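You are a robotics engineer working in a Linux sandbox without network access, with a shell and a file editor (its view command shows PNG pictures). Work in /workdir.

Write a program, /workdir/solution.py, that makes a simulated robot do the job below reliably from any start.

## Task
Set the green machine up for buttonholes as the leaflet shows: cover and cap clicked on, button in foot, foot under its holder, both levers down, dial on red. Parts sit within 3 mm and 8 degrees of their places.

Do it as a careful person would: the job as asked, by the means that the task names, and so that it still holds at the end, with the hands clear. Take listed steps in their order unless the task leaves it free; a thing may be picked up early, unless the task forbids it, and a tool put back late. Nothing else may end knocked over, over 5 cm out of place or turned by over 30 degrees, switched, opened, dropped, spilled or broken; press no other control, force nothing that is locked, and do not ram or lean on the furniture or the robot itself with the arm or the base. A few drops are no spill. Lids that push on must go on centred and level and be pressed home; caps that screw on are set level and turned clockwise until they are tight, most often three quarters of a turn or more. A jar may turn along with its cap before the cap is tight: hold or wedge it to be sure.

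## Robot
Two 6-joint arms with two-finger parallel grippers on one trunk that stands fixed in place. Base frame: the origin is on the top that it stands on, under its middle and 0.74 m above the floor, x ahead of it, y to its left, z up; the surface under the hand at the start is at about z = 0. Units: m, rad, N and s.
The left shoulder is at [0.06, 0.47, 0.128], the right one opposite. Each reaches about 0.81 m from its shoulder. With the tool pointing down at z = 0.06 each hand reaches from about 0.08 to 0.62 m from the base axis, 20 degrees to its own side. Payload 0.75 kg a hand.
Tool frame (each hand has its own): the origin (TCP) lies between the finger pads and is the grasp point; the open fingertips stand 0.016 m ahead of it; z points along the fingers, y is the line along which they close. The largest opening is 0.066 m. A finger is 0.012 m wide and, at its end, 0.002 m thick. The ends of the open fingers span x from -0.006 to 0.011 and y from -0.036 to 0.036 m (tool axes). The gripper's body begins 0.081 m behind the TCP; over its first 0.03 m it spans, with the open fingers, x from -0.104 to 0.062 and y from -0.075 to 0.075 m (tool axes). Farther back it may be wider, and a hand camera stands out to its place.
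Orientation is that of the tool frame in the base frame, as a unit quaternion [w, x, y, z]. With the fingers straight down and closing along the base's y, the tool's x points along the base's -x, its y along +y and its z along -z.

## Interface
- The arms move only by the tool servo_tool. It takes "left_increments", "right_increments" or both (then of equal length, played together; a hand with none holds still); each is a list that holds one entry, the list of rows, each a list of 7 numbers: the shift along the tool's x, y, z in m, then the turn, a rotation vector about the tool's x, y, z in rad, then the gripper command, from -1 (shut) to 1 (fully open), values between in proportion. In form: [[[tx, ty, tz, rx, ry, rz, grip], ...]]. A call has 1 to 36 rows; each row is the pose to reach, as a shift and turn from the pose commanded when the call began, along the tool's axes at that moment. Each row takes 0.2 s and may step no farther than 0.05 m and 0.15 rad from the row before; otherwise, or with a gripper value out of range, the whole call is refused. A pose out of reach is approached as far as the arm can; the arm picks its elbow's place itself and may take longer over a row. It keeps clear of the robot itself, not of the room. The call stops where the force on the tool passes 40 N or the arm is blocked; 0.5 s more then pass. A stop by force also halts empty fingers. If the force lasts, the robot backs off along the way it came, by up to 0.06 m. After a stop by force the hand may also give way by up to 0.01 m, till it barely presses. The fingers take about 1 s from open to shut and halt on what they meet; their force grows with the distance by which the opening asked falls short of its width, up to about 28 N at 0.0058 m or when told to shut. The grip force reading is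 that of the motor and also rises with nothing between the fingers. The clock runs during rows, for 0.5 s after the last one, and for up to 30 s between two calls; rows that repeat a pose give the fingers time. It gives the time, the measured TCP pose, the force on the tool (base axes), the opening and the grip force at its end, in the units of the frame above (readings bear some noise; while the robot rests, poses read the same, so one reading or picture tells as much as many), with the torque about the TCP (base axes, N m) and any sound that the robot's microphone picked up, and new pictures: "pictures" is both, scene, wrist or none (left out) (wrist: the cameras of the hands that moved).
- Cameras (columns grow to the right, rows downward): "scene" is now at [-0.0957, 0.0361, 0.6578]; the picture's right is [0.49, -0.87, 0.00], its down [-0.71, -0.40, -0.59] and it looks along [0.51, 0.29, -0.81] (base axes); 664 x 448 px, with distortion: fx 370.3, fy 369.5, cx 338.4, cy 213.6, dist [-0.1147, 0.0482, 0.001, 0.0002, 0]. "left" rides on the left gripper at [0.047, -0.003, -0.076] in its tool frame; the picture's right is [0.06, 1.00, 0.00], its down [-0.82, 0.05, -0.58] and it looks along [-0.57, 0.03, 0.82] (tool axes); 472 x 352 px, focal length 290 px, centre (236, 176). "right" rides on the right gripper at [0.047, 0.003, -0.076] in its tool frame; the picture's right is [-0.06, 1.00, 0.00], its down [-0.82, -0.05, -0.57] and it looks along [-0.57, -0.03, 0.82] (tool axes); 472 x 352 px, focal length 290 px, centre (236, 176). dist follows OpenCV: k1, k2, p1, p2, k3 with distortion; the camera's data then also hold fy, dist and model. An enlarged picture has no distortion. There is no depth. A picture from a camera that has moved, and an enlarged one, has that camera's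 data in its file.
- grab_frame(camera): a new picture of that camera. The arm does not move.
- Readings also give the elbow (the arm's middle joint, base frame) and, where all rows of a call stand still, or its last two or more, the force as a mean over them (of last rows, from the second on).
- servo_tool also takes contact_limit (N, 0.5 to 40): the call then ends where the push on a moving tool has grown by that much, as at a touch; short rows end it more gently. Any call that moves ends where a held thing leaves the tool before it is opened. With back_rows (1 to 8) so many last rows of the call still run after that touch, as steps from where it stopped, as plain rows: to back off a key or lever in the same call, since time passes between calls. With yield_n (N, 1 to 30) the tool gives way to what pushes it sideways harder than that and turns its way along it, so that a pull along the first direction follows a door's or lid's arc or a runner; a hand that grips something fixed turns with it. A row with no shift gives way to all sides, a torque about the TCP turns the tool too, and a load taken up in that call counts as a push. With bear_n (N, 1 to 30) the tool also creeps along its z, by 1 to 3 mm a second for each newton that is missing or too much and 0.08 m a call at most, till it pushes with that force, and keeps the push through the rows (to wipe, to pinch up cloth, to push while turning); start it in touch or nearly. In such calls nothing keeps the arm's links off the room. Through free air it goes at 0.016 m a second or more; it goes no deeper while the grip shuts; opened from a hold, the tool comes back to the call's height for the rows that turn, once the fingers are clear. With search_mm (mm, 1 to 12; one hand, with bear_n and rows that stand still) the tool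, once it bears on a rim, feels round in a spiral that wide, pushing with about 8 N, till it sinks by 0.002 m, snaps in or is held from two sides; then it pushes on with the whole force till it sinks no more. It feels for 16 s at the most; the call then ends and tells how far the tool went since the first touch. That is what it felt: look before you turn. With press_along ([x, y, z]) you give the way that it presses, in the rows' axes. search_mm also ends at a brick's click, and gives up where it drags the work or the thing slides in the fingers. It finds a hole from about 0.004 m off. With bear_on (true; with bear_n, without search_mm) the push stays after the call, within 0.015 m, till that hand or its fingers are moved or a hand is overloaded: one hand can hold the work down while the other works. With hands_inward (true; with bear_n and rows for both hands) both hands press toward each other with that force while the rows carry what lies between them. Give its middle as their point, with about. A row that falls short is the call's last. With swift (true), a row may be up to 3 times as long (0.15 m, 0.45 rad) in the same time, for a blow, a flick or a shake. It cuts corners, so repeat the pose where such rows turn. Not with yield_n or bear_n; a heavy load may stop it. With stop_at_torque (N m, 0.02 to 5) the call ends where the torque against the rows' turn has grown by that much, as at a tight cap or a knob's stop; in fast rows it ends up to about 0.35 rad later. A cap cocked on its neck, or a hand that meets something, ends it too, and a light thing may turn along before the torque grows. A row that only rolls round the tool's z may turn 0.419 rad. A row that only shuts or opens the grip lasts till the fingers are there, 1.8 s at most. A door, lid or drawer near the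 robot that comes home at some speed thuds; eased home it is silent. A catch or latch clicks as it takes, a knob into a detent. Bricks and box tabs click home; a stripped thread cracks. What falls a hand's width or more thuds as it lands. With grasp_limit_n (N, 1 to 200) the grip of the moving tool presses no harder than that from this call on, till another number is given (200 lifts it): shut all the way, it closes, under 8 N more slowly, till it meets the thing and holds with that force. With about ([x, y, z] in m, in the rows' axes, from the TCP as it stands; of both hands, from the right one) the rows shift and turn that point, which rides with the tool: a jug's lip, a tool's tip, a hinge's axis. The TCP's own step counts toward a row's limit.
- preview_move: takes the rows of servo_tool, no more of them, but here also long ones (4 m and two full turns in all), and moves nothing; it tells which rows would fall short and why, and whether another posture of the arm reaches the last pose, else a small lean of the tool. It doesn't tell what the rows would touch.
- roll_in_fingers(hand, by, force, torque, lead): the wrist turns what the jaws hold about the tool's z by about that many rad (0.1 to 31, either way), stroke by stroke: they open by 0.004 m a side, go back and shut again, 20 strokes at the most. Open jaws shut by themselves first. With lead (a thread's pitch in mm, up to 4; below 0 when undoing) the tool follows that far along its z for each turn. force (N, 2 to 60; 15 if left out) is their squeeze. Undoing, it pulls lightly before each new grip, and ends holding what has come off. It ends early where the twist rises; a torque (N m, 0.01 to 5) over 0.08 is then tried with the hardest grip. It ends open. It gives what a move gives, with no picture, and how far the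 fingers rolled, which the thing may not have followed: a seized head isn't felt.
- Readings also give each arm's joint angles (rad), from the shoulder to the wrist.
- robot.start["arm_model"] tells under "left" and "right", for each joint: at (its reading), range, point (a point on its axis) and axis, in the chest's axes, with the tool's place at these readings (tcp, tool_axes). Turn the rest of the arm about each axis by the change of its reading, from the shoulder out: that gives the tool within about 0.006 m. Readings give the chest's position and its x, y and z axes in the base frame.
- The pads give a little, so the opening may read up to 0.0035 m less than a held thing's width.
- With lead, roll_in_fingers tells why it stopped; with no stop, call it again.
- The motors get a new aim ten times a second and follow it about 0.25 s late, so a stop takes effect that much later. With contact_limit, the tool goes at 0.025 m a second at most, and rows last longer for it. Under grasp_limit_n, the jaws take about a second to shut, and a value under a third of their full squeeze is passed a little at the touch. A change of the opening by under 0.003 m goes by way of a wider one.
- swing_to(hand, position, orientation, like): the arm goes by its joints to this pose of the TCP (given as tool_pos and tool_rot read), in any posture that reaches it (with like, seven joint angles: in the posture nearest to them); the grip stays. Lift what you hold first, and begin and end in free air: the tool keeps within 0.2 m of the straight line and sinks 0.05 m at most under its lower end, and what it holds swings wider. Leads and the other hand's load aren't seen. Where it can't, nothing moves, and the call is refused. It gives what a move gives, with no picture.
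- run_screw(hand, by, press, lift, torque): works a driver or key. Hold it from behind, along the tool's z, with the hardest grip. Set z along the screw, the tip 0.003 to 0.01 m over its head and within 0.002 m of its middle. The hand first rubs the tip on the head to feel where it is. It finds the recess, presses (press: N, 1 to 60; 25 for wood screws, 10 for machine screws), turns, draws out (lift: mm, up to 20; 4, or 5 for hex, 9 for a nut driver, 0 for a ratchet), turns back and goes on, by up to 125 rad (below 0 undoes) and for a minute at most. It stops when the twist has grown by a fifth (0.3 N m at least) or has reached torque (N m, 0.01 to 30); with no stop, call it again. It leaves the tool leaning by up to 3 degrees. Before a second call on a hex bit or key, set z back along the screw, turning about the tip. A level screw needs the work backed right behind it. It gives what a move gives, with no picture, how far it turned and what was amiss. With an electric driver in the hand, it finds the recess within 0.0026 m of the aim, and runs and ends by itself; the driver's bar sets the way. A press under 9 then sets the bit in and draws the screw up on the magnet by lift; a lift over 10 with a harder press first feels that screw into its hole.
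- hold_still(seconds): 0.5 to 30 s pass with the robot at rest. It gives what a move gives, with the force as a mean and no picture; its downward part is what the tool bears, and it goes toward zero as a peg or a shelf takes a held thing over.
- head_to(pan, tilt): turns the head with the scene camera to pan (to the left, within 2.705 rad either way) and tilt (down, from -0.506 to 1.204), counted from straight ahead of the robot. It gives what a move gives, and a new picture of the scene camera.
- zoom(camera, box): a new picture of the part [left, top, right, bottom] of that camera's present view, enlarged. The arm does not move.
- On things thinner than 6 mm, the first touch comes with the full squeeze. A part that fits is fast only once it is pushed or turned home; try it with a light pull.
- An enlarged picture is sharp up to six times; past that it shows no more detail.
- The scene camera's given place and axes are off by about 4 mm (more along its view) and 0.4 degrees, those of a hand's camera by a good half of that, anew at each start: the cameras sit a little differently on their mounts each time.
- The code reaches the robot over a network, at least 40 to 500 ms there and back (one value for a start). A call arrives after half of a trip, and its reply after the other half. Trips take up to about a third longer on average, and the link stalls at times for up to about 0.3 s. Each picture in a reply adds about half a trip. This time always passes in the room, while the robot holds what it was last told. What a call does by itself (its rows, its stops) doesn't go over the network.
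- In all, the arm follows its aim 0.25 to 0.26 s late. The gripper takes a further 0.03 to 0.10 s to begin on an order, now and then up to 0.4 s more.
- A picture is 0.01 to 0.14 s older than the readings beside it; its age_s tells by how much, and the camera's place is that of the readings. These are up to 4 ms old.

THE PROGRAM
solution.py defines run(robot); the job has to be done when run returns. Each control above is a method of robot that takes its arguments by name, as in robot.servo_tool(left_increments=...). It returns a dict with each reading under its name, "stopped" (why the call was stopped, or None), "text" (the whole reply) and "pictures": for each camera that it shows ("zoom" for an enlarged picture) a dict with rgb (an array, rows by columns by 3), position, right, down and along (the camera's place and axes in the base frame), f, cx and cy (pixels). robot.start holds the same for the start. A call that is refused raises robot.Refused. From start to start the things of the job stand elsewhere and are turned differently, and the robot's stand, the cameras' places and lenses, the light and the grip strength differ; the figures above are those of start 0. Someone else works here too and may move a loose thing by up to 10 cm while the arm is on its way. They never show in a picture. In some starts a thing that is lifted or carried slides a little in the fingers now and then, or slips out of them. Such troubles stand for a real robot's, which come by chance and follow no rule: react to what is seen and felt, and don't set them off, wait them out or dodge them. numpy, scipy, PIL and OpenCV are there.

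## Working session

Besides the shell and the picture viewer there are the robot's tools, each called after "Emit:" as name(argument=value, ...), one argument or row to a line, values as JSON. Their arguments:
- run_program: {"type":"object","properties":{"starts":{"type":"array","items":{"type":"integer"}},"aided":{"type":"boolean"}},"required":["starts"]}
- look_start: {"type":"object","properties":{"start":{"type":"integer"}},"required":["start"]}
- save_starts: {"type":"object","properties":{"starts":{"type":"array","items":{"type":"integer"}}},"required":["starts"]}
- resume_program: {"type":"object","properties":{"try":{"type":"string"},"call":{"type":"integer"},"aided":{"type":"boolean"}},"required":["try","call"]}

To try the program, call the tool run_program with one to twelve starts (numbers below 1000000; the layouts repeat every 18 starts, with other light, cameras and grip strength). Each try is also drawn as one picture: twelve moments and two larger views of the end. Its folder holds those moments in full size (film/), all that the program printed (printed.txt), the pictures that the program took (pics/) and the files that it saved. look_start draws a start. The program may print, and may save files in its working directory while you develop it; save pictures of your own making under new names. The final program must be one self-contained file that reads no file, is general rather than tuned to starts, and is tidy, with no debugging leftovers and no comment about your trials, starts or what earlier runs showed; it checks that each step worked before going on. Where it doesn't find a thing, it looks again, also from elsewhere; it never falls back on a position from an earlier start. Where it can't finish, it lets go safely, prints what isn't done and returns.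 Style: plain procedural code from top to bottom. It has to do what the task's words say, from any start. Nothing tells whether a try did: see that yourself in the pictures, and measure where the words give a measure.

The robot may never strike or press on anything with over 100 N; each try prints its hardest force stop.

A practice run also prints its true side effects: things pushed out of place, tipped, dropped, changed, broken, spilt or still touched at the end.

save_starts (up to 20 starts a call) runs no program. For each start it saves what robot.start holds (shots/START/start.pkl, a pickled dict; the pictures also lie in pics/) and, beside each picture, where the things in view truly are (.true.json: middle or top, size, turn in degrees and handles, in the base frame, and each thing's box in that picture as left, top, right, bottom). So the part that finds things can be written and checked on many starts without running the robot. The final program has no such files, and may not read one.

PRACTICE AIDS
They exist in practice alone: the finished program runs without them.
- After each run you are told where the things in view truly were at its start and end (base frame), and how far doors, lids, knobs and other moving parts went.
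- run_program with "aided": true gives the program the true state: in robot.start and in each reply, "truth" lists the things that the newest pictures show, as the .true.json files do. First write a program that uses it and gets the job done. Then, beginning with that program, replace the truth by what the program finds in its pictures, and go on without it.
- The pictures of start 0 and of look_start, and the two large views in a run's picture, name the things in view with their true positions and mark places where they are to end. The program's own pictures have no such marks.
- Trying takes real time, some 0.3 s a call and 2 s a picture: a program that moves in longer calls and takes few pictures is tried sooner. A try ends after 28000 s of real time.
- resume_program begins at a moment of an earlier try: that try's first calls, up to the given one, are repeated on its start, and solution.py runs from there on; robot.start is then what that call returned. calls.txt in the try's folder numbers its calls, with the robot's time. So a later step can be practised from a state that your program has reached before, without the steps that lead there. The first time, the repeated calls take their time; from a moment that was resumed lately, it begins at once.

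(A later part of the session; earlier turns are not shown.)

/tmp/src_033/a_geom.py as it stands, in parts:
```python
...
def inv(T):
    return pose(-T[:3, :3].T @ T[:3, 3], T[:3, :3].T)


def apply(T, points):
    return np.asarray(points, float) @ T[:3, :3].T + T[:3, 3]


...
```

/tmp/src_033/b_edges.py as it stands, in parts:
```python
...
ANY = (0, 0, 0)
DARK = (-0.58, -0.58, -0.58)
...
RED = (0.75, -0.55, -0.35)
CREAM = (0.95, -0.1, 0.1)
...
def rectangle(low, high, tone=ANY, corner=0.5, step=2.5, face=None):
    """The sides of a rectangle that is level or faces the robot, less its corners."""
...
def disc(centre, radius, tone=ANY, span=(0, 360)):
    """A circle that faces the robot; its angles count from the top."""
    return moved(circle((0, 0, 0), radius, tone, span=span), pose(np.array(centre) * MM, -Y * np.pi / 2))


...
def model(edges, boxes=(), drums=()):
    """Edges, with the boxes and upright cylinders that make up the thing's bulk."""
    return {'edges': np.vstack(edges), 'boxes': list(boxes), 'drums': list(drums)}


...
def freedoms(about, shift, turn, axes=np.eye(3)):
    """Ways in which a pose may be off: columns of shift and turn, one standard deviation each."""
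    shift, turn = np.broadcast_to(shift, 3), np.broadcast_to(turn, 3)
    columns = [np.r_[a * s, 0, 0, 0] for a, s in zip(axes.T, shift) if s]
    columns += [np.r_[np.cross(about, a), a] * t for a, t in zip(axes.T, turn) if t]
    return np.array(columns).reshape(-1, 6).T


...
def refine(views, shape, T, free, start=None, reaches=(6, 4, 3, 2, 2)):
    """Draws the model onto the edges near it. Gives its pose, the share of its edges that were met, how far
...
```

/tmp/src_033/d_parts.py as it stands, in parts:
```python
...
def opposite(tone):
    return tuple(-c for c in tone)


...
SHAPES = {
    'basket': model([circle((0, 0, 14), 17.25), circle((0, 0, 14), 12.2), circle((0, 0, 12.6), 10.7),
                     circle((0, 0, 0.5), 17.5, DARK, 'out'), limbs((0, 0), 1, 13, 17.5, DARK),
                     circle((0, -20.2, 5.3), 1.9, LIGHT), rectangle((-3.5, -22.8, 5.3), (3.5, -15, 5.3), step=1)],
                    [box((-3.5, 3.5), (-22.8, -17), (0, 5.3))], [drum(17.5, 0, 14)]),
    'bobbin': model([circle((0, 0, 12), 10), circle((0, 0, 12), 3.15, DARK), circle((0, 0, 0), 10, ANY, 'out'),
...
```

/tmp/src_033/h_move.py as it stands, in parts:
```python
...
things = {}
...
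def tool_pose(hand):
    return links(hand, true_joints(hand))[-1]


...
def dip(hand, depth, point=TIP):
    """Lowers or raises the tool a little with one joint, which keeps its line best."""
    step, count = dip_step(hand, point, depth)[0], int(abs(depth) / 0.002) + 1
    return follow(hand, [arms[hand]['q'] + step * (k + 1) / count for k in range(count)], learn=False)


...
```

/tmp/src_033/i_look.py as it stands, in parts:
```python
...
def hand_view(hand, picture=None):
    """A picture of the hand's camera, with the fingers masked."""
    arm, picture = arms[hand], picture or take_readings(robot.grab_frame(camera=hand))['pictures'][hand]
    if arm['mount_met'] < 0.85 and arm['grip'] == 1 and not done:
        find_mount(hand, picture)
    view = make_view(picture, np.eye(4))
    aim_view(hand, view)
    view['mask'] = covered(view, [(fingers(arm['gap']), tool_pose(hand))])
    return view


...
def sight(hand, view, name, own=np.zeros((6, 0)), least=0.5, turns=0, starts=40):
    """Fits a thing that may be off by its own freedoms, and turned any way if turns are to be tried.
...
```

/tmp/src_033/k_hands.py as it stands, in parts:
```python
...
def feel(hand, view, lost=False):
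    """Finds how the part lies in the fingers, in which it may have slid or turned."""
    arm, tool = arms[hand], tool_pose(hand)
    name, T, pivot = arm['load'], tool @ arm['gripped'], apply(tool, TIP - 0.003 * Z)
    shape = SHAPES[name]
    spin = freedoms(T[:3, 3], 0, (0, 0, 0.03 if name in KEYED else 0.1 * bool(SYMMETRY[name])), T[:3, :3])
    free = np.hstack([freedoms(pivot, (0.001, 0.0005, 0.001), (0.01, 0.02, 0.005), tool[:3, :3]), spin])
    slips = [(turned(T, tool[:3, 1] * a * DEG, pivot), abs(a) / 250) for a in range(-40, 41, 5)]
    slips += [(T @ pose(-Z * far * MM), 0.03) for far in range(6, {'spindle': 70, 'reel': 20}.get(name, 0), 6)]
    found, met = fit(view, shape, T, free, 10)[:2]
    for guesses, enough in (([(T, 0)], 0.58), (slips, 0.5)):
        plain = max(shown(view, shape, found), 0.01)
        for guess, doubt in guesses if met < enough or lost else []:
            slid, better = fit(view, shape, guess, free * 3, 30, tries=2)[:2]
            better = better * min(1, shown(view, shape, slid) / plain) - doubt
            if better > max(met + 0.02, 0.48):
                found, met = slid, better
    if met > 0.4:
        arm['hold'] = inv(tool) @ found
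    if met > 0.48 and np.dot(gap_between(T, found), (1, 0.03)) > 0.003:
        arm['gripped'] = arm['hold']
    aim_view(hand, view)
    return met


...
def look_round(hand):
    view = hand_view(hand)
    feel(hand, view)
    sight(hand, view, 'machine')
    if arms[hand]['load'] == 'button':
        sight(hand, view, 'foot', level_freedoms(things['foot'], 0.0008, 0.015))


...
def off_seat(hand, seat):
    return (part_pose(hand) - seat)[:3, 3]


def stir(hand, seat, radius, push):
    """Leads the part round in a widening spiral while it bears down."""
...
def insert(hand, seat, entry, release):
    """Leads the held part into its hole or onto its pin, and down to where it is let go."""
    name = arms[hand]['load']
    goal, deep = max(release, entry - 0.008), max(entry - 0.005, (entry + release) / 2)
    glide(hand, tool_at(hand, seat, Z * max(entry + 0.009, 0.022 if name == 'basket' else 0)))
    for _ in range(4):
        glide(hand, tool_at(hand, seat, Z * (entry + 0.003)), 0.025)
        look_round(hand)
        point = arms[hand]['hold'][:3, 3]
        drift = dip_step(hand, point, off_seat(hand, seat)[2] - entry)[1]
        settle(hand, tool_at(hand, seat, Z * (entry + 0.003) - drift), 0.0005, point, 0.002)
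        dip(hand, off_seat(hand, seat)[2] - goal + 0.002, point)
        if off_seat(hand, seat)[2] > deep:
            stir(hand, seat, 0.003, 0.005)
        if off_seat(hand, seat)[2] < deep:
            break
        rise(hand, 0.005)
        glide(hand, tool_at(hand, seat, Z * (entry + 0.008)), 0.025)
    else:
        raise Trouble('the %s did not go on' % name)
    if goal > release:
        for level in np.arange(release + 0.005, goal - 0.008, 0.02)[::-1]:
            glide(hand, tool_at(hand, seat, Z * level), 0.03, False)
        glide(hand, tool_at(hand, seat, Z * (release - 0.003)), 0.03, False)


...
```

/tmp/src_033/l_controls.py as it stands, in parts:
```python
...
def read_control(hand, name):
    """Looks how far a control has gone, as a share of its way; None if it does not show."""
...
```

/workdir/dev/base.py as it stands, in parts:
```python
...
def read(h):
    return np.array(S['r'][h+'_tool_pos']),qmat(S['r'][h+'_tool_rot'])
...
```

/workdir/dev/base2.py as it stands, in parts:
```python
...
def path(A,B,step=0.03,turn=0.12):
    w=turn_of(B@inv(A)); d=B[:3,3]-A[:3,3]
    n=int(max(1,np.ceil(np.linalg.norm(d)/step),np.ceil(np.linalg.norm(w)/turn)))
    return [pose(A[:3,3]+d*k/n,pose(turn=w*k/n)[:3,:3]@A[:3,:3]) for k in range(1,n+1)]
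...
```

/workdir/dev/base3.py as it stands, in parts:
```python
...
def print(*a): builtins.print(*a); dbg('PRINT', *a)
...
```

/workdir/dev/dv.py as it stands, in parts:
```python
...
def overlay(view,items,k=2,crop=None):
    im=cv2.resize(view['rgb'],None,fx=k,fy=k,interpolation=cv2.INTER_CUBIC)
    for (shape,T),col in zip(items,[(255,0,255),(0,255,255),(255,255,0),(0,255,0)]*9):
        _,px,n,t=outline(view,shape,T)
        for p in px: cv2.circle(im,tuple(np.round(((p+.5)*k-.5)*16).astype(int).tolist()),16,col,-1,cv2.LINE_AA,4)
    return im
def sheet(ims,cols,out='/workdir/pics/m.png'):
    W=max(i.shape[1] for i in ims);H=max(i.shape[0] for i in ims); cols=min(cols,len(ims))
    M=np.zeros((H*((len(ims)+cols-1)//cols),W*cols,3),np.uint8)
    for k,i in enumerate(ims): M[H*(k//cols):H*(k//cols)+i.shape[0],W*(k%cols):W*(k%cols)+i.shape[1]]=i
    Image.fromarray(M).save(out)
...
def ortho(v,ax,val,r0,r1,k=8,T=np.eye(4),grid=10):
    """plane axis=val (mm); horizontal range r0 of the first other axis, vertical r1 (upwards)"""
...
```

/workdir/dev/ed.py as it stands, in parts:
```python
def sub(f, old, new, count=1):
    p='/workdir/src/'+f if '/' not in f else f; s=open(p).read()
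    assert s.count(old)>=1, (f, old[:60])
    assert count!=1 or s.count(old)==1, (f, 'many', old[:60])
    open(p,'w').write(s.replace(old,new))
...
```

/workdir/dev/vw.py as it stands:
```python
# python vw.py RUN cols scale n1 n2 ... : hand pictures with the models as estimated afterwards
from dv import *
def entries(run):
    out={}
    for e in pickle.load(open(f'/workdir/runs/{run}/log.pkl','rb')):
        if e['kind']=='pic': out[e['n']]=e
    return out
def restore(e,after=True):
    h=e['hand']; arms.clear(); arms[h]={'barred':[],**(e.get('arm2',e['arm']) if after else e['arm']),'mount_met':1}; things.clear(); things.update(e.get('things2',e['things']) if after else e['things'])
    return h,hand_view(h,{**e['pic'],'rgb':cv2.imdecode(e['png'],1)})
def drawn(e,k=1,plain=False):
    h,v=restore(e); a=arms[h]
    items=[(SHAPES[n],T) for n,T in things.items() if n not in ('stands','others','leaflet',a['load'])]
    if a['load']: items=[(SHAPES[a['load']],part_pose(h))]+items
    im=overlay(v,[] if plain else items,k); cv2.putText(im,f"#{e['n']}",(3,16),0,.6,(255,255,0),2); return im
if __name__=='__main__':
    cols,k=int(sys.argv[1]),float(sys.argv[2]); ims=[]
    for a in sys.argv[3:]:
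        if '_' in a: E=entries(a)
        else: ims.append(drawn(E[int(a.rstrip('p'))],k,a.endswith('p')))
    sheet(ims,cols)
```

```bash
cd /workdir/dev; python vw.py 3 1.05 033_start26 105p 106p 107p 105 106 107; cat why2.py; cat ../src/e_machine.py
```

```text
from why import *
ORDER=['basket','bobbin','cover','cam','spindle','felt','reel','cap','foot','button']
def why3(hand,poses,gap,but):
    w=why(hand,poses,gap,but)
    if w[1]=='ik': return 'ik'
    if w[3]=='arm':
        q=solve(hand,poses[w[2]],.1); g=(np.linalg.norm(apply(links(hand, q)[-1], GUARD[:, :3]) - SHOULDER[hand] + 0.09 * Z, axis=1) - GUARD[:, 3]).min()-.01
        if abs(g-w[0])<1e-6: return f'{w[0]*1000:.0f}guard{w[2]}'
    return f'{w[0]*1000:.0f}{w[1][:4]}{w[2]}'
s,name=int(sys.argv[1]),sys.argv[2]; setup(s)
for n in ORDER[:ORDER.index(name)]: things[n]=seat_of(n)
print(show(things[name]),[(n,(T[:2,3]*1000).round().tolist()) for n,T in things.items() if gap_between(T,things[name])[0]<.15])
for point,width in [GRIPS[name]]+[g[:2] for g in OTHER_GRIPS.get(name,[])]:
  for heading in (0,180,90,270):
    row=[]
    for lean in (-50,-38,-25,-12,0,15,30,45):
        g=things[name]@tip_pose(point,heading,lean)
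        row.append(why3('left',[g,backed(g,.02),backed(g),shifted(g,.03*Z)],width*MM+SPARE_GAP,[name]))
    print(point,heading,' '.join(row))


# ---------------------------------------------------------------- the machine
# Its origin is on the table under the middle of the well.

BED, FLOOR, TOP = 72.4, 55.5, 236.5
DIAL_AXIS, LIFTER_AXIS = np.array([-30.7, -194.1, 156]) * MM, np.array([22, -45, 151]) * MM
DIAL_TURN, LIFTER_TURN, TRIP_TRAVEL = 120 * DEG, 55 * DEG, 36 * MM

SHAPES['machine'] = model(
    [rectangle((-21.7, -32.8, BED), (21.7, 32.8, BED)), rectangle((-19.7, -30.8, BED - 2.7), (19.7, 30.8, BED - 2.7), DARK),
     circle((0, 0, 59.85), 20, LIGHT, span=(-70, 250)), circle((0, 0, 59.85), 17.8, DARK, span=(-70, 250)),
     circle((0, -27, 55.7), 1.9, LIGHT), rectangle((21.7, -33.1, BED), (65.2, 33.1, BED)),
     circle((57.1, -28.1, BED), 3), circle((57.1, 26, BED), 3),
     rectangle((12.7, -146.1, 182.2), (12.7, -46.1, 222.7), CREAM, 5, 4), rectangle((12.7, 1, 150.3), (12.7, 2.9, 226.7), DARK, 0.2, 4),
     rectangle((-11.3, -230.1, 104.1), (-11.3, -158.2, 204.7), CREAM, 6, 4), disc((7.2, -12.1, 196.4), 10),
     rectangle((-11.3, -224.2, 165.1), (-11.3, -218, 177.4), RED),
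     circle((45.2, -96.1, TOP + 0.3), 24.86, CREAM), circle((45.2, -96.1, TOP + 10.2), 5, span=(-120, 120)),
     circle((47, -190, TOP), 7.8), circle((47, -190, TOP), 4, DARK)]
    + [rectangle((26.1, y - 1, BED), (48, y + 1, BED), DARK) for y in (6.1, 2.05, -2.1, -6.15)],
    [box((-29, -21.7), (-243, 62), (0, BED)), box((21.7, 98), (-243, 62), (0, BED)),
     box((-29, 98), (32.8, 62), (0, BED)), box((-29, 98), (-243, -32.8), (0, BED)), box((-29, 98), (-40, 40), (0, FLOOR)),
     box((12.7, 82), (-236, 21), (172, TOP)), box((12.7, 82), (-45, 21), (142, TOP)), box((7.2, 13), (-21, -3), (187, 206)),
     box((-11.3, 82), (-236, -152), (BED, 220)), box((12, 82), (-262, -236), (150, 226)),
     box((29, 37), (-11, 4), (114, 142)), box((34, 45), (-2.5, 2.5), (83.5, 90)), box((43, 58), (-4, 15), (88, 108)),
     box((24, 46), (62, 80), (0, 6))],
    [drum(5, TOP, TOP + 10.2, (45.2, -96.1)), drum(0.8, 92, 114, (32.5, 0)), drum(3.5, 108, 142, (48.5, 2))])

SHAPES['dial'] = model([rectangle((0, -1.25, 6), (0, 1.25, 18.2), RED, 0.2, 1), rectangle((0, -3.7, -18.2), (0, 3.7, 18.2), ANY, 1, 3)],
                       [box((0, 14), (-5, 5), (-20, 20)), box((14, 19), (-19, 19), (-19, 19))])
SHAPES['lifter'] = model([line((-6.35, a, za), (-6.35, b, zb), inside, -X) for a, za, b, zb, inside in (
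    (-3, 5.7, -29, 5.7, -Z), (-3, -3.6, -29, -3.6, Z), (-29, 5.7, -52.5, 9.8, -Z), (-29, -3.6, -54.5, 0.5, Z), (-54.5, 1.5, -53.5, 9, Y))],
    [box((-6.5, 7), (-30, 0), (-3.6, 5.7)), box((-6.5, 7), (-54.5, -30), (-2, 8.5))])
SHAPES['trip'] = model([rectangle((71.1, 14, 134.5), (85.3, 45.2, 134.5), ANY, 1.5), line((71.1, 16, 126.5), (71.1, 43, 126.5), Z, -X, RED),
                        line((73, 45.2, 126.5), (83, 45.2, 126.5), Z, Y, RED)],
                       [box((71, 85.3), (14, 45.2), (126.5, 134.5)), box((78, 83), (11, 16), (114, 127))])
SHAPES['leaflet'] = model([rectangle((0, -210, 2), (0, 210, 306), ANY, 3, 8, ANY)], [box((0, 20), (-210, 210), (0, 306))])
LEAFLET_SLANT = pose((-0.097, 0, 0), Y * 30 * DEG)


def control_pose(name, share):
    """A control's pose on the machine, that share of the way from its start to its end."""
    return {'dial': pose(DIAL_AXIS, X * DIAL_TURN * (share - 0.5)), 'lifter': pose(LIFTER_AXIS, X * LIFTER_TURN * share),
            'trip': pose(-Z * TRIP_TRAVEL * share)}[name]
```

View /workdir/pics/m.png

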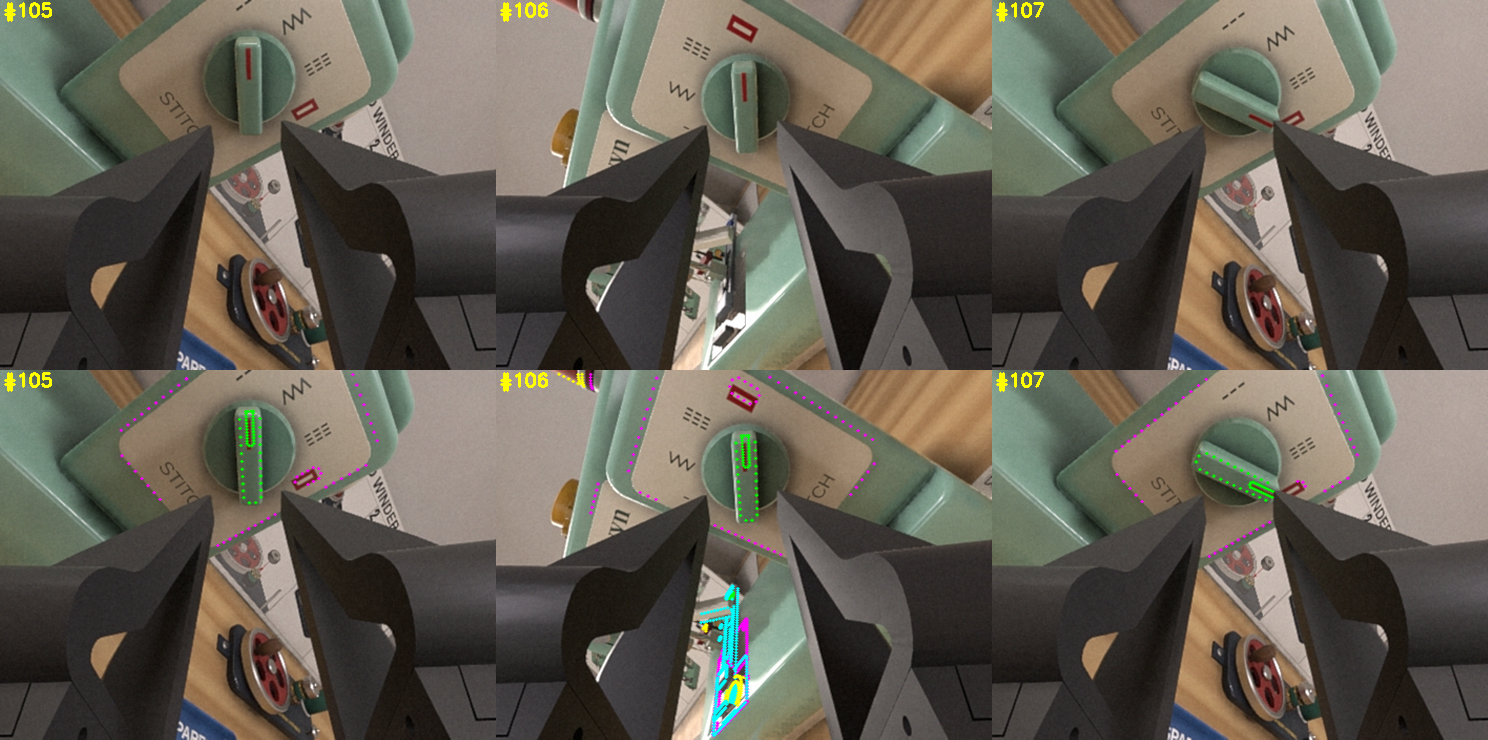

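```bash
cd /workdir/runs; for d in 030* 033*; do echo $d $(awk '/== dial/,0' $d/detail.txt | head -7 | grep -E "sight machine|control dial" | awk '{print $1,$4}' | tr '\n' ' '); done; cat ../src/b_edges.py
```

```text
030_start18 #99 0.89 #99 -0.009 #100 0.60 #100 1.009
030_start20
030_start21 #105 0.88 #105 -0.006 #106 0.60 #106 1.009
030_start23 #140 0.90 #140 -0.008 #141 0.63 #141 1.002
030_start27 #89 0.91 #89 -0.006 #90 0.59 #90 0.997
030_start28
030_start29 #114 0.96 #114 -0.006 #115 0.60 #115 1.006
030_start32
030_start33
030_start34 #93 0.92 #93 0.002 #94 0.67 #94 1.007
030_start35 #112 0.94 #112 -0.005 #113 0.62 #113 1.003
030_start7 #113 0.92 #113 -0.005 #114 0.59 #114 1.005
033_start19 #94 0.84 #94 -0.005 #95 0.61 #95 0.997
033_start20 #107 0.93 #107 -0.006 #108 0.51 #108 0.996
033_start21 #105 0.89 #105 -0.007 #106 0.60 #106 1.009
033_start22 #101 0.95 #101 -0.007 #102 0.66 #102 1.009
033_start23 #114 0.94 #114 -0.004 #115 0.59 #115 1.005
033_start24 #93 0.85 #93 -0.009 #94 0.54 #94 None #95 0.93
033_start26 #105 0.54 #105 None #106 0.47 #106 None #107 0.62
033_start27 #94 0.91 #94 -0.004 #95 0.60 #95 0.997
033_start28
033_start32
033_start33
033_start7


# ---------------------------------------------------------------- edge models
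# A row of a model: point, tangent, direction to the inside, outward normal of the face that has
# to be seen (or 0), the change of colour from outside to inside (or 0: any), radius of a limb.

ANY = (0, 0, 0)
DARK = (-0.58, -0.58, -0.58)
LIGHT = (0.58, 0.58, 0.58)
RED = (0.75, -0.55, -0.35)
CREAM = (0.95, -0.1, 0.1)
BLUE = (-0.7, 0.0, 0.7)
YELLOW = (0.3, 0.1, -0.9)
LABEL = (-0.2, -0.8, 0.55)


def edge_rows(points, tangents, inside, face, tone, limb=0.0):
    n = len(points)
    columns = [np.asarray(points) * MM, unit(tangents), unit(inside), face, tone]
    return np.column_stack([np.broadcast_to(c, (n, 3)) for c in columns] + [np.full(n, limb * MM)])


def line(a, b, inside, face=Z, tone=ANY, step=2.5):
    a, b = np.array(a, float), np.array(b, float)
    n = max(2, int(np.linalg.norm(b - a) / step))
    return edge_rows(a + np.outer((np.arange(n) + 0.5) / n, b - a), b - a, inside, face, tone)


def circle(centre, radius, tone=ANY, face=Z, span=(0, 360), n=None):
    """A level circle; with face 'out' or 'in' it is seen only where its wall faces the camera."""
    n = n or int(np.clip(radius * 3.5, 14, 56) * (span[1] - span[0]) / 360 + 1)
    a = (span[0] + (np.arange(n) + 0.5) / n * (span[1] - span[0])) * DEG
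    out = np.column_stack([np.cos(a), np.sin(a), 0 * a])
    if isinstance(face, str):
        face = out if face == 'out' else -out
    return edge_rows(np.asarray(centre) + radius * out, np.cross(Z, out), -out, face, tone)


def rectangle(low, high, tone=ANY, corner=0.5, step=2.5, face=None):
    """The sides of a rectangle that is level or faces the robot, less its corners."""
    low, high = np.array(low, float), np.array(high, float)
    flat = int(np.argmin(high - low))
    face = (Z if flat == 2 else -X) if face is None else face
    rows = []
    for along in {0, 1, 2} - {flat}:
        across = 3 - flat - along
        for at, sign in ((low, 1), (high, -1)):
            a, b = at.copy(), at.copy()
            a[along], b[along] = low[along] + corner, high[along] - corner
            rows.append(line(a, b, sign * np.eye(3)[across], face, tone, step))
    return np.vstack(rows)


def limbs(centre, low, high, radius, tone=ANY, step=2.5):
    """The two outlines of an upright cylinder."""
    n = max(2, int((high - low) / step))
    points = [(*centre, z) for z in low + (np.arange(n) + 0.5) / n * (high - low)]
    return np.vstack([edge_rows(points, Z, X, ANY, tone, side * radius) for side in (1, -1)])


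def moved(edges, T):
    edges = edges.copy()
    edges[:, 0:3] = apply(T, edges[:, 0:3])
    for k in (3, 6, 9):
        edges[:, k:k + 3] = edges[:, k:k + 3] @ T[:3, :3].T
    return edges


def disc(centre, radius, tone=ANY, span=(0, 360)):
    """A circle that faces the robot; its angles count from the top."""
    return moved(circle((0, 0, 0), radius, tone, span=span), pose(np.array(centre) * MM, -Y * np.pi / 2))


def box(x, y, z):
    return np.array([[x[0], y[0], z[0]], [x[1], y[1], z[1]]], float) * MM


def drum(radius, low, high, centre=(0, 0)):
    return np.array([*centre, radius, low, high], float) * MM


def model(edges, boxes=(), drums=()):
    """Edges, with the boxes and upright cylinders that make up the thing's bulk."""
    return {'edges': np.vstack(edges), 'boxes': list(boxes), 'drums': list(drums)}


def hidden(shape, points, eye):
    """Which points the shape hides from the eye, all in the shape's own frame."""
    ray = eye - points
    ray[np.abs(ray) < 1e-9] = 1e-9
    skin, least = 0.6 * MM, 1.5 * MM / np.linalg.norm(ray, axis=1)
    out = np.zeros(len(points), bool)
    for low, high in shape['boxes']:
        a, b = (low + skin - points) / ray, (high - skin - points) / ray
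        out |= np.minimum(np.maximum(a, b).min(1), 1) - np.maximum(np.minimum(a, b).max(1), 0) > least
    for cx, cy, radius, low, high in shape['drums']:
        off = points[:, :2] - (cx, cy)
        square = (ray[:, :2] ** 2).sum(1)
        middle = -(off * ray[:, :2]).sum(1) / square
        half = np.sqrt(np.maximum(middle ** 2 - ((off ** 2).sum(1) - (radius - skin) ** 2) / square, 0))
        a, b = (low + skin - points[:, 2]) / ray[:, 2], (high - skin - points[:, 2]) / ray[:, 2]
        enter = np.maximum(np.maximum(middle - half, np.minimum(a, b)), 0)
        out |= np.minimum(np.minimum(middle + half, np.maximum(a, b)), 1) - enter > least
    return out


# ---------------------------------------------------------------- fitting models to pictures
# A view holds a picture, its lens, the camera's pose and the things that may stand in the way.

WAYS, RIM = 24, 64


def make_view(picture, camera):
    rgb, f, centre = picture['rgb'], picture['f'], np.array([picture['cx'], picture['cy']]) - 0.5
    if picture.get('dist') is not None:
        lens, plain = (np.array([[f, 0, centre[0]], [0, fy, centre[1]], [0, 0, 1]]) for fy in (picture['fy'], f))
        rgb = cv2.undistort(rgb, lens, np.array(picture['dist'], float), None, plain)
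    return {'rgb': rgb, 'log': np.log(rgb.astype(np.float32) + 24), 'camera': camera, 'f': f, 'centre': centre,
            'screens': [], 'mask': None, 'cache': {}}


def camera_of(picture):
    axes = np.column_stack([picture['right'], picture['down'], picture['along']])
    return pose(picture['position'], Rotation.from_matrix(axes).as_matrix())


def project(view, points):
    d = apply(inv(view['camera']), points)
    return view['centre'] + view['f'] * d[..., :2] / np.maximum(d[..., 2:], 1e-3)


def on_level(view, pixels, height):
    """The points at this height that the pixels show."""
    flat = (np.asarray(pixels, float) - view['centre']) / view['f']
    ray = np.concatenate([flat, np.ones_like(flat[..., :1])], -1) @ view['camera'][:3, :3].T
    eye = view['camera'][:3, 3]
    return eye + ray * ((height - eye[2]) / np.minimum(ray[..., 2:], -1e-6))


def in_sight(view, pixels, margin=3):
    h, w = view['rgb'].shape[:2]
    ok = ((pixels > margin) & (pixels < (w - 1 - margin, h - 1 - margin))).all(1)
    if view['mask'] is not None:
        ok[ok] = view['mask'][pixels[ok, 1].astype(int), pixels[ok, 0].astype(int)] == 0
    return ok


def outline(view, shape, T, margin=3):
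    """The edge points that the view should show: in space, in the picture, their normals, their tones."""
    e = shape['edges']
    eye = apply(inv(T), view['camera'][:3, 3])
    points, inside = e[:, 0:3].copy(), e[:, 6:9].copy()
    limb = e[:, 15] != 0
    side = unit(np.cross(e[limb, 3:6], eye - points[limb])) * e[limb, 15:]
    points[limb] += side
    inside[limb] = -unit(side)
    facing = (e[:, 9:12] * unit(eye - points)).sum(1)
    ok = ((facing > 0.22) | ~e[:, 9:12].any(1)) & ~hidden(shape, points, eye)
    world = apply(T, points)
    for other, place in view['screens']:
        if other is not shape:
            ok &= ~hidden(other, apply(inv(place), world), apply(inv(place), view['camera'][:3, 3]))
    pixels = project(view, world)
    along = unit(project(view, apply(T, points + 1e-4 * e[:, 3:6])) - pixels)
    normals = along[:, ::-1] * (1, -1)
    normals *= np.where(((project(view, apply(T, points + 1e-4 * inside)) - pixels) * normals).sum(1) < 0, -1, 1)[:, None]
    ok &= in_sight(view, pixels, margin) & (apply(inv(view['camera']), world)[:, 2] > 0.02)
    return world[ok], pixels[ok], normals[ok], e[ok, 12:15]


def slopes(view, shrink):
    """The picture's colour gradients, at a fraction of its size."""
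    if shrink not in view['cache']:
        image = cv2.GaussianBlur(view['log'], (0, 0), 0.9 * shrink)[::shrink, ::shrink]
        view['cache'][shrink] = [cv2.Sobel(image, cv2.CV_32F, *d, scale=0.125) for d in ((1, 0), (0, 1))]
    return view['cache'][shrink]


def strength(across, along, tone):
    """How much of an edge of that tone the gradients across and along it show."""
    any_tone = ~tone.any(-1)
    plain = np.sqrt((across ** 2).sum(-1))
    return (np.where(any_tone, 0.8 * plain, (across * tone).sum(-1))
            - 0.7 * np.sqrt((along ** 2).sum(-1)) * np.where(any_tone, 1.0, 0.6))


def response(view, shrink, way, tone):
    """Where the picture has an edge of that tone whose normal points that many steps round; with a blank rim."""
    key = (shrink, way if any(tone) else way % (WAYS // 2), tone)
    if key not in view['cache']:
        gx, gy = slopes(view, shrink)
        a, b = np.float32([np.cos(way * 2 * np.pi / WAYS), np.sin(way * 2 * np.pi / WAYS)])
        s = np.maximum(strength(gx * a + gy * b, gy * a - gx * b, np.float32(tone)), 0).astype(np.float32)
        if view['mask'] is not None:
            s[view['mask'][::shrink, ::shrink] > 0] = 0
        view['cache'][key] = np.pad((255 * s / (s + 0.035)).astype(np.uint8), RIM + 1)
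    return view['cache'][key]


def shift_scores(view, shape, T, reach, shrink):
    """How well the outline matches when it is shifted by up to reach pixels."""
    _, pixels, normals, tones = outline(view, shape, T)
    n = min(int(np.ceil(reach / shrink)), RIM)
    total = np.zeros((2 * n + 1, 2 * n + 1), np.uint16)
    if len(pixels) < 8:
        return total.astype(np.float32)
    chosen = np.linspace(0, len(pixels) - 1, min(len(pixels), 160)).astype(int)
    corners = np.round(pixels[chosen] / shrink).astype(int) + RIM + 1 - n
    ways = np.round(np.arctan2(normals[chosen, 1], normals[chosen, 0]) / (2 * np.pi) * WAYS).astype(int) % WAYS
    for (u, v), way, tone in zip(corners.tolist(), ways.tolist(), tones[chosen].tolist()):
        total += response(view, shrink, way, tuple(tone))[v:v + 2 * n + 1, u:u + 2 * n + 1]
    return total / np.float32(255 * len(chosen))


def nearest_edges(view, pixels, normals, tones, reach):
    """The way from each point along its normal to the best edge, and how clear that edge is."""
    steps = np.arange(-reach - 1, reach + 1.01, 0.5, dtype=np.float32)
    grid = (pixels[:, None] + steps[None, :, None] * normals[:, None]).astype(np.float32)
    gx, gy = (cv2.remap(g, grid[..., 0], grid[..., 1], cv2.INTER_CUBIC) for g in slopes(view, 1))
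    a, b = normals[:, 0, None, None], normals[:, 1, None, None]
    s = strength(gx * a + gy * b, gy * a - gx * b, tones[:, None])
    peak = (s[:, 1:-1] >= s[:, :-2]) & (s[:, 1:-1] >= s[:, 2:]) & (s[:, 1:-1] > 0)
    clear = np.where(peak, s[:, 1:-1] / (np.abs(s[:, 1:-1]) + 0.025), 0)
    best = np.argmax(clear * np.exp(-0.5 * (steps[1:-1] / reach) ** 2), 1)
    i = np.arange(len(best))
    before, at, after = s[i, best], s[i, best + 1], s[i, best + 2]
    way = steps[best + 1] + 0.25 * np.clip((after - before) / np.maximum(2 * at - before - after, 1e-6), -1, 1)
    return way, clear[i, best]


def freedoms(about, shift, turn, axes=np.eye(3)):
    """Ways in which a pose may be off: columns of shift and turn, one standard deviation each."""
    shift, turn = np.broadcast_to(shift, 3), np.broadcast_to(turn, 3)
    columns = [np.r_[a * s, 0, 0, 0] for a, s in zip(axes.T, shift) if s]
    columns += [np.r_[np.cross(about, a), a] * t for a, t in zip(axes.T, turn) if t]
    return np.array(columns).reshape(-1, 6).T


def pixel_motion(view, world, free):
    """How the pixels of these points move with each freedom."""
    moves = free[:3].T[None] + np.cross(free[3:].T[None], world[:, None])
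    moves = moves @ view['camera'][:3, :3]
    d = apply(inv(view['camera']), world)[:, None]
    return view['f'] * (moves[..., :2] - moves[..., 2:] * d[..., :2] / d[..., 2:]) / d[..., 2:]


def displaced(T, twist):
    """The pose after a small motion, which is carried out about the pose's own origin."""
    place = T[:3, 3]
    return shifted(turned(T, twist[3:], place), twist[:3] + np.cross(twist[3:], place))


def refine(views, shape, T, free, start=None, reaches=(6, 4, 3, 2, 2)):
    """Draws the model onto the edges near it. Gives its pose, the share of its edges that were met, how far
    it went along each freedom, and the covariance of that."""
    x = np.zeros(free.shape[1]) if start is None else start.copy()
    met, normal_matrix = 0.0, np.eye(len(x))
    for reach in reaches:
        rows, ways, clears = [], [], []
        for view in views:
            world, pixels, normals, tones = outline(view, shape, displaced(T, free @ x))
            if len(world):
                way, clear = nearest_edges(view, pixels, normals, tones, reach)
                rows.append((pixel_motion(view, world, free) * normals[:, None]).sum(-1))
                ways.append(way)
                clears.append(clear)
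        if sum(map(len, ways)) < 10:
            return T, 0.0, 0 * x, np.eye(len(x))
        J, way, clear = np.vstack(rows), np.concatenate(ways), np.concatenate(clears)
        step = np.zeros(len(x))
        for scale in (reach / 2, reach / 3, reach / 4, reach / 4):
            weight = clear ** 2 / (1 + ((way - J @ step) / scale) ** 2) ** 2 / max(1.0, reach / 2) ** 2
            normal_matrix = (J.T * weight) @ J + np.eye(len(x))
            step = np.linalg.solve(normal_matrix, (J.T * weight) @ way - x)
        x += step
        met = float(np.mean(np.minimum(clear / 0.45, 1) * np.exp(-0.5 * ((way - J @ step) / 0.9) ** 2)))
    return displaced(T, free @ x), met, x, np.linalg.inv(normal_matrix)


def fit(view, shape, T, free, reach, guesses=None, tries=3):
    """Seeks the model within reach pixels of its pose, or of several guesses at it, and refines the best finds.
    A guess is a pose and a start among the freedoms."""
    shrink = int(np.clip(round(reach / 14), 1, 4))
    finds = []
    for guess, start in guesses or [(T, np.zeros(free.shape[1]))]:
        scores = shift_scores(view, shape, displaced(guess, free @ start), reach, shrink)
        tops = (scores == cv2.dilate(scores, np.ones((5, 5)))) & (scores > 0.85 * scores.max())
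        for v, u in np.argwhere(tops):
            finds.append((-scores[v, u], len(finds), guess, start, (np.array([u, v]) - len(scores) // 2) * shrink))
    best = (T, 0.0, np.zeros(free.shape[1]), np.eye(free.shape[1]))
    for _, _, guess, start, shift in sorted(finds)[:tries]:
        middle = outline(view, shape, displaced(guess, free @ start))[0].mean(0, keepdims=True)
        motion = pixel_motion(view, middle, free)[0]
        start = start + motion @ np.linalg.solve(motion.T @ motion + 0.01 * np.eye(2), shift)
        found = refine([view], shape, guess, free, start, (3 + 2 * shrink, 3 + shrink, 4, 3, 3, 2, 2))
        best = max(best, found, key=lambda f: f[1])
    return best


def spread(view, shape, T, free, most):
    """Starts among the freedoms that cover the changes of the outline's form, which no shift makes up for."""
    world = outline(view, shape, T)[0]
    starts = [np.zeros(free.shape[1])]
    if len(world) >= 8:
        motion = pixel_motion(view, world, free)
        form = (motion - motion.mean(0)).transpose(0, 2, 1).reshape(-1, free.shape[1]) / np.sqrt(len(world))
        _, sizes, ways = np.linalg.svd(form, full_matrices=False)
        for size, way in zip(sizes[:4], ways):
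            n = min(int(size * 0.8), 4)
            starts = [s + way * k * 5.6 / (2 * n + 1) for s in starts for k in range(-n, n + 1)]
    return [(T, s) for s in sorted(starts, key=np.linalg.norm)[:most]]
```

```bash
cd /workdir/dev; cat > /tmp/o.py <<'E'
import sys; sys.path.insert(0,'/workdir/dev')
from vw import *
E=entries('033_start22'); ims=[]
for n,x in ((101,-11.3),(102,-11.3),(101,-18)):
    h,v=restore(E[n]); ims.append(ortho(v,0,x,(-145,-245),(95,225),k=5,T=things['machine']))
    print(apply(inv(things['machine']),v['camera'][:3,3])*1000)
sheet(ims,3)
E
python /tmp/o.py
```

```text
[-148.496 -160.566  179.956]
[-151.107 -234.092  173.579]
[-148.496 -160.566  179.956]
```

View /workdir/pics/m.png

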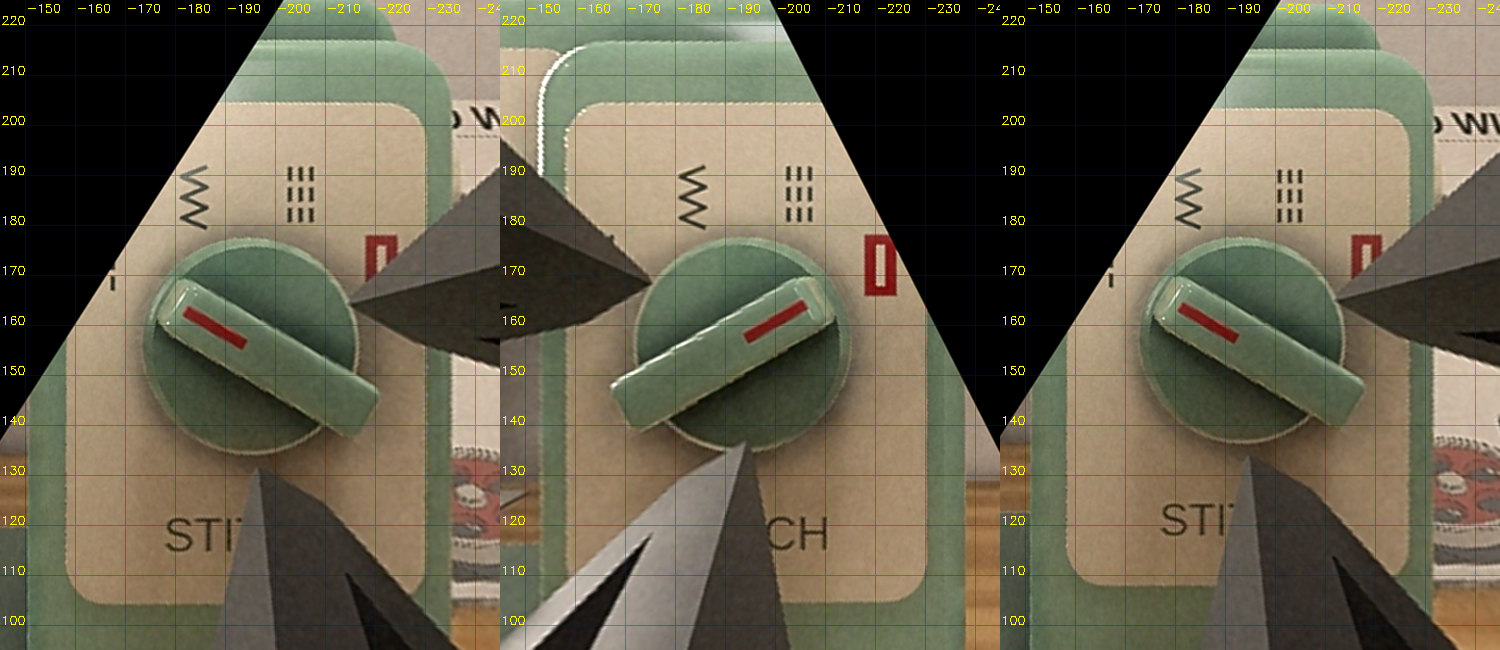

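```bash
cd /workdir/dev; cat > /tmp/e2.py <<'E'
import sys; sys.path.insert(0,'/workdir/dev')
from ed import *
sub('e_machine.py','''     rectangle((-11.3, -224.2, 165.1), (-11.3, -218, 177.4), RED),''','''     rectangle((-11.3, -224.3, 165.7), (-11.3, -218, 177.8), RED, 0.5, 1.5), disc((-13, -194.1, 156), 21.2, DARK),''')
sub('i_look.py',"arm['grip'] == 1 and not done","arm['grip'] > 0.95 and not done")
sub('k_hands.py',"range(6, {'spindle': 70, 'reel': 20}.get(name, 0), 6)","range(6, {'spindle': 70 * lost, 'reel': 20}.get(name, 0), 6)")
sub('k_hands.py','''            stir(hand, seat, 0.003, 0.005)
        if off_seat(hand, seat)[2] < deep:
            break''','''            stir(hand, seat, 0.003, 0.005)
            if deep < off_seat(hand, seat)[2] < entry - 0.002:
                dip(hand, off_seat(hand, seat)[2] - goal + 0.002, point)
        if off_seat(hand, seat)[2] < deep and (name != 'cover' or np.hypot(*off_seat(hand, seat)[:2]) < 0.0016):
            break''')
sub('l_controls.py','''    sight(hand, view, 'machine')
    view['screens']''','''    if sight(hand, view, 'machine', least=0.7) < 0.7:
        sight(hand, view, 'machine', starts=240)
    view['screens']''')
E
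python /tmp/e2.py; cat > rc.py <<'E'
# offline check of read_control on logged pictures
from vw import *
import re,dv
_s=dv.sight; METS=[]
def s2(*a,**k):
    r=_s(*a,**k); METS.append(round(r,2)); return r
dv.sight=s2
name=sys.argv[1]
for run in sys.argv[2:]:
    txt=open(f'/workdir/runs/{run}/detail.txt').read(); E=entries(run); out=[]
    for m in list(re.finditer(r'#(\d+) control %s (\S+) truth (\S+)'%name,txt))[:4]:
        e=E[int(m[1])]; h,v=restore(e,False); keep=dv.hand_view; dv.hand_view=lambda hand:v
        METS.clear(); T0=tool_pose(h); r=dv.read_control(h,name); dv.hand_view=keep
        out.append(f"#{m[1]} {METS} {r if r is None else round(r,3)}/{m[3]}")
    print(run,' | '.join(out),flush=True)
E
python rc.py dial 033_start26 033_start24 033_start20 033_start19 033_start22 030_start27 030_start7
```

```text
033_start26 #105 [0.52, 0.52] None/-60.0 | #106 [0.46, 0.46] None/60.0 | #107 [0.43, 0.43] 0.985/60.0 | #108 [0.55, 0.55] 0.997/60.0
033_start24 #93 [0.65, 0.65] -0.008/-60.0 | #94 [0.57, 0.57] 1.0/60.0 | #95 [0.76] 0.998/60.0 | #96 [0.63, 0.63] 1.006/60.0
033_start20 #107 [0.65, 0.65] -0.005/-60.0 | #108 [0.49, 0.49] 1.01/60.0
033_start19 #94 [0.6, 0.6] None/-60.0 | #95 [0.58, 0.58] 0.997/60.0
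033_start22 #101 [0.67, 0.67] -0.007/-60.0 | #102 [0.64, 0.64] 0.999/60.0
030_start27 #89 [0.64, 0.64] -0.006/-60.0 | #90 [0.56, 0.56] 0.997/60.0
030_start7 #113 [0.63, 0.63] -0.005/-60.0 | #114 [0.55, 0.55] 1.005/60.0
```

```bash
cd /workdir/dev; cat > /tmp/o.py <<'E'
import sys; sys.path.insert(0,'/workdir/dev')
from vw import *
ims=[]
for r,n in (('033_start22',101),('033_start22',102),('033_start19',94),('033_start26',105)):
    e=entries(r)[n]; h,v=restore(e); ims.append(overlay(v,[(SHAPES['machine'],things['machine'])],3)[:560,300:1100])
    for tone in (DARK,ANY,opposite(CREAM)):
        sh=model([disc((-13, -194.1, 156), 21.2, tone)]); T=things['machine']
        f,m,x,_=refine([v],sh,T,freedoms(T[:3,3],.002,0)); print(r,n,tone,round(m,2),x*2)
sheet(ims,2)
E
python /tmp/o.py
```

```text
033_start22 101 (-0.58, -0.58, -0.58) 0.39 [-0.079 -0.218 -1.032]
033_start22 101 (0, 0, 0) 0.73 [ 1.219 -0.391 -0.622]
033_start22 101 (-0.95, 0.1, -0.1) 0.46 [-0.002  0.282 -0.51 ]
033_start22 102 (-0.58, -0.58, -0.58) 0.6 [-0.635 -0.239 -0.799]
033_start22 102 (0, 0, 0) 0.63 [ 0.951 -0.001 -0.205]
033_start22 102 (-0.95, 0.1, -0.1) 0.57 [-0.206 -0.203 -0.614]
033_start19 94 (-0.58, -0.58, -0.58) 0.48 [-0.382 -0.139 -1.098]
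033_start19 94 (0, 0, 0) 0.83 [-0.724 -0.265  0.506]
033_start19 94 (-0.95, 0.1, -0.1) 0.53 [-0.327  0.186 -0.877]
033_start26 105 (-0.58, -0.58, -0.58) 0.57 [ 0.308 -0.472  0.139]
033_start26 105 (0, 0, 0) 0.54 [-0.447  0.29  -0.855]
033_start26 105 (-0.95, 0.1, -0.1) 0.45 [ 0.134 -0.329  0.139]
```

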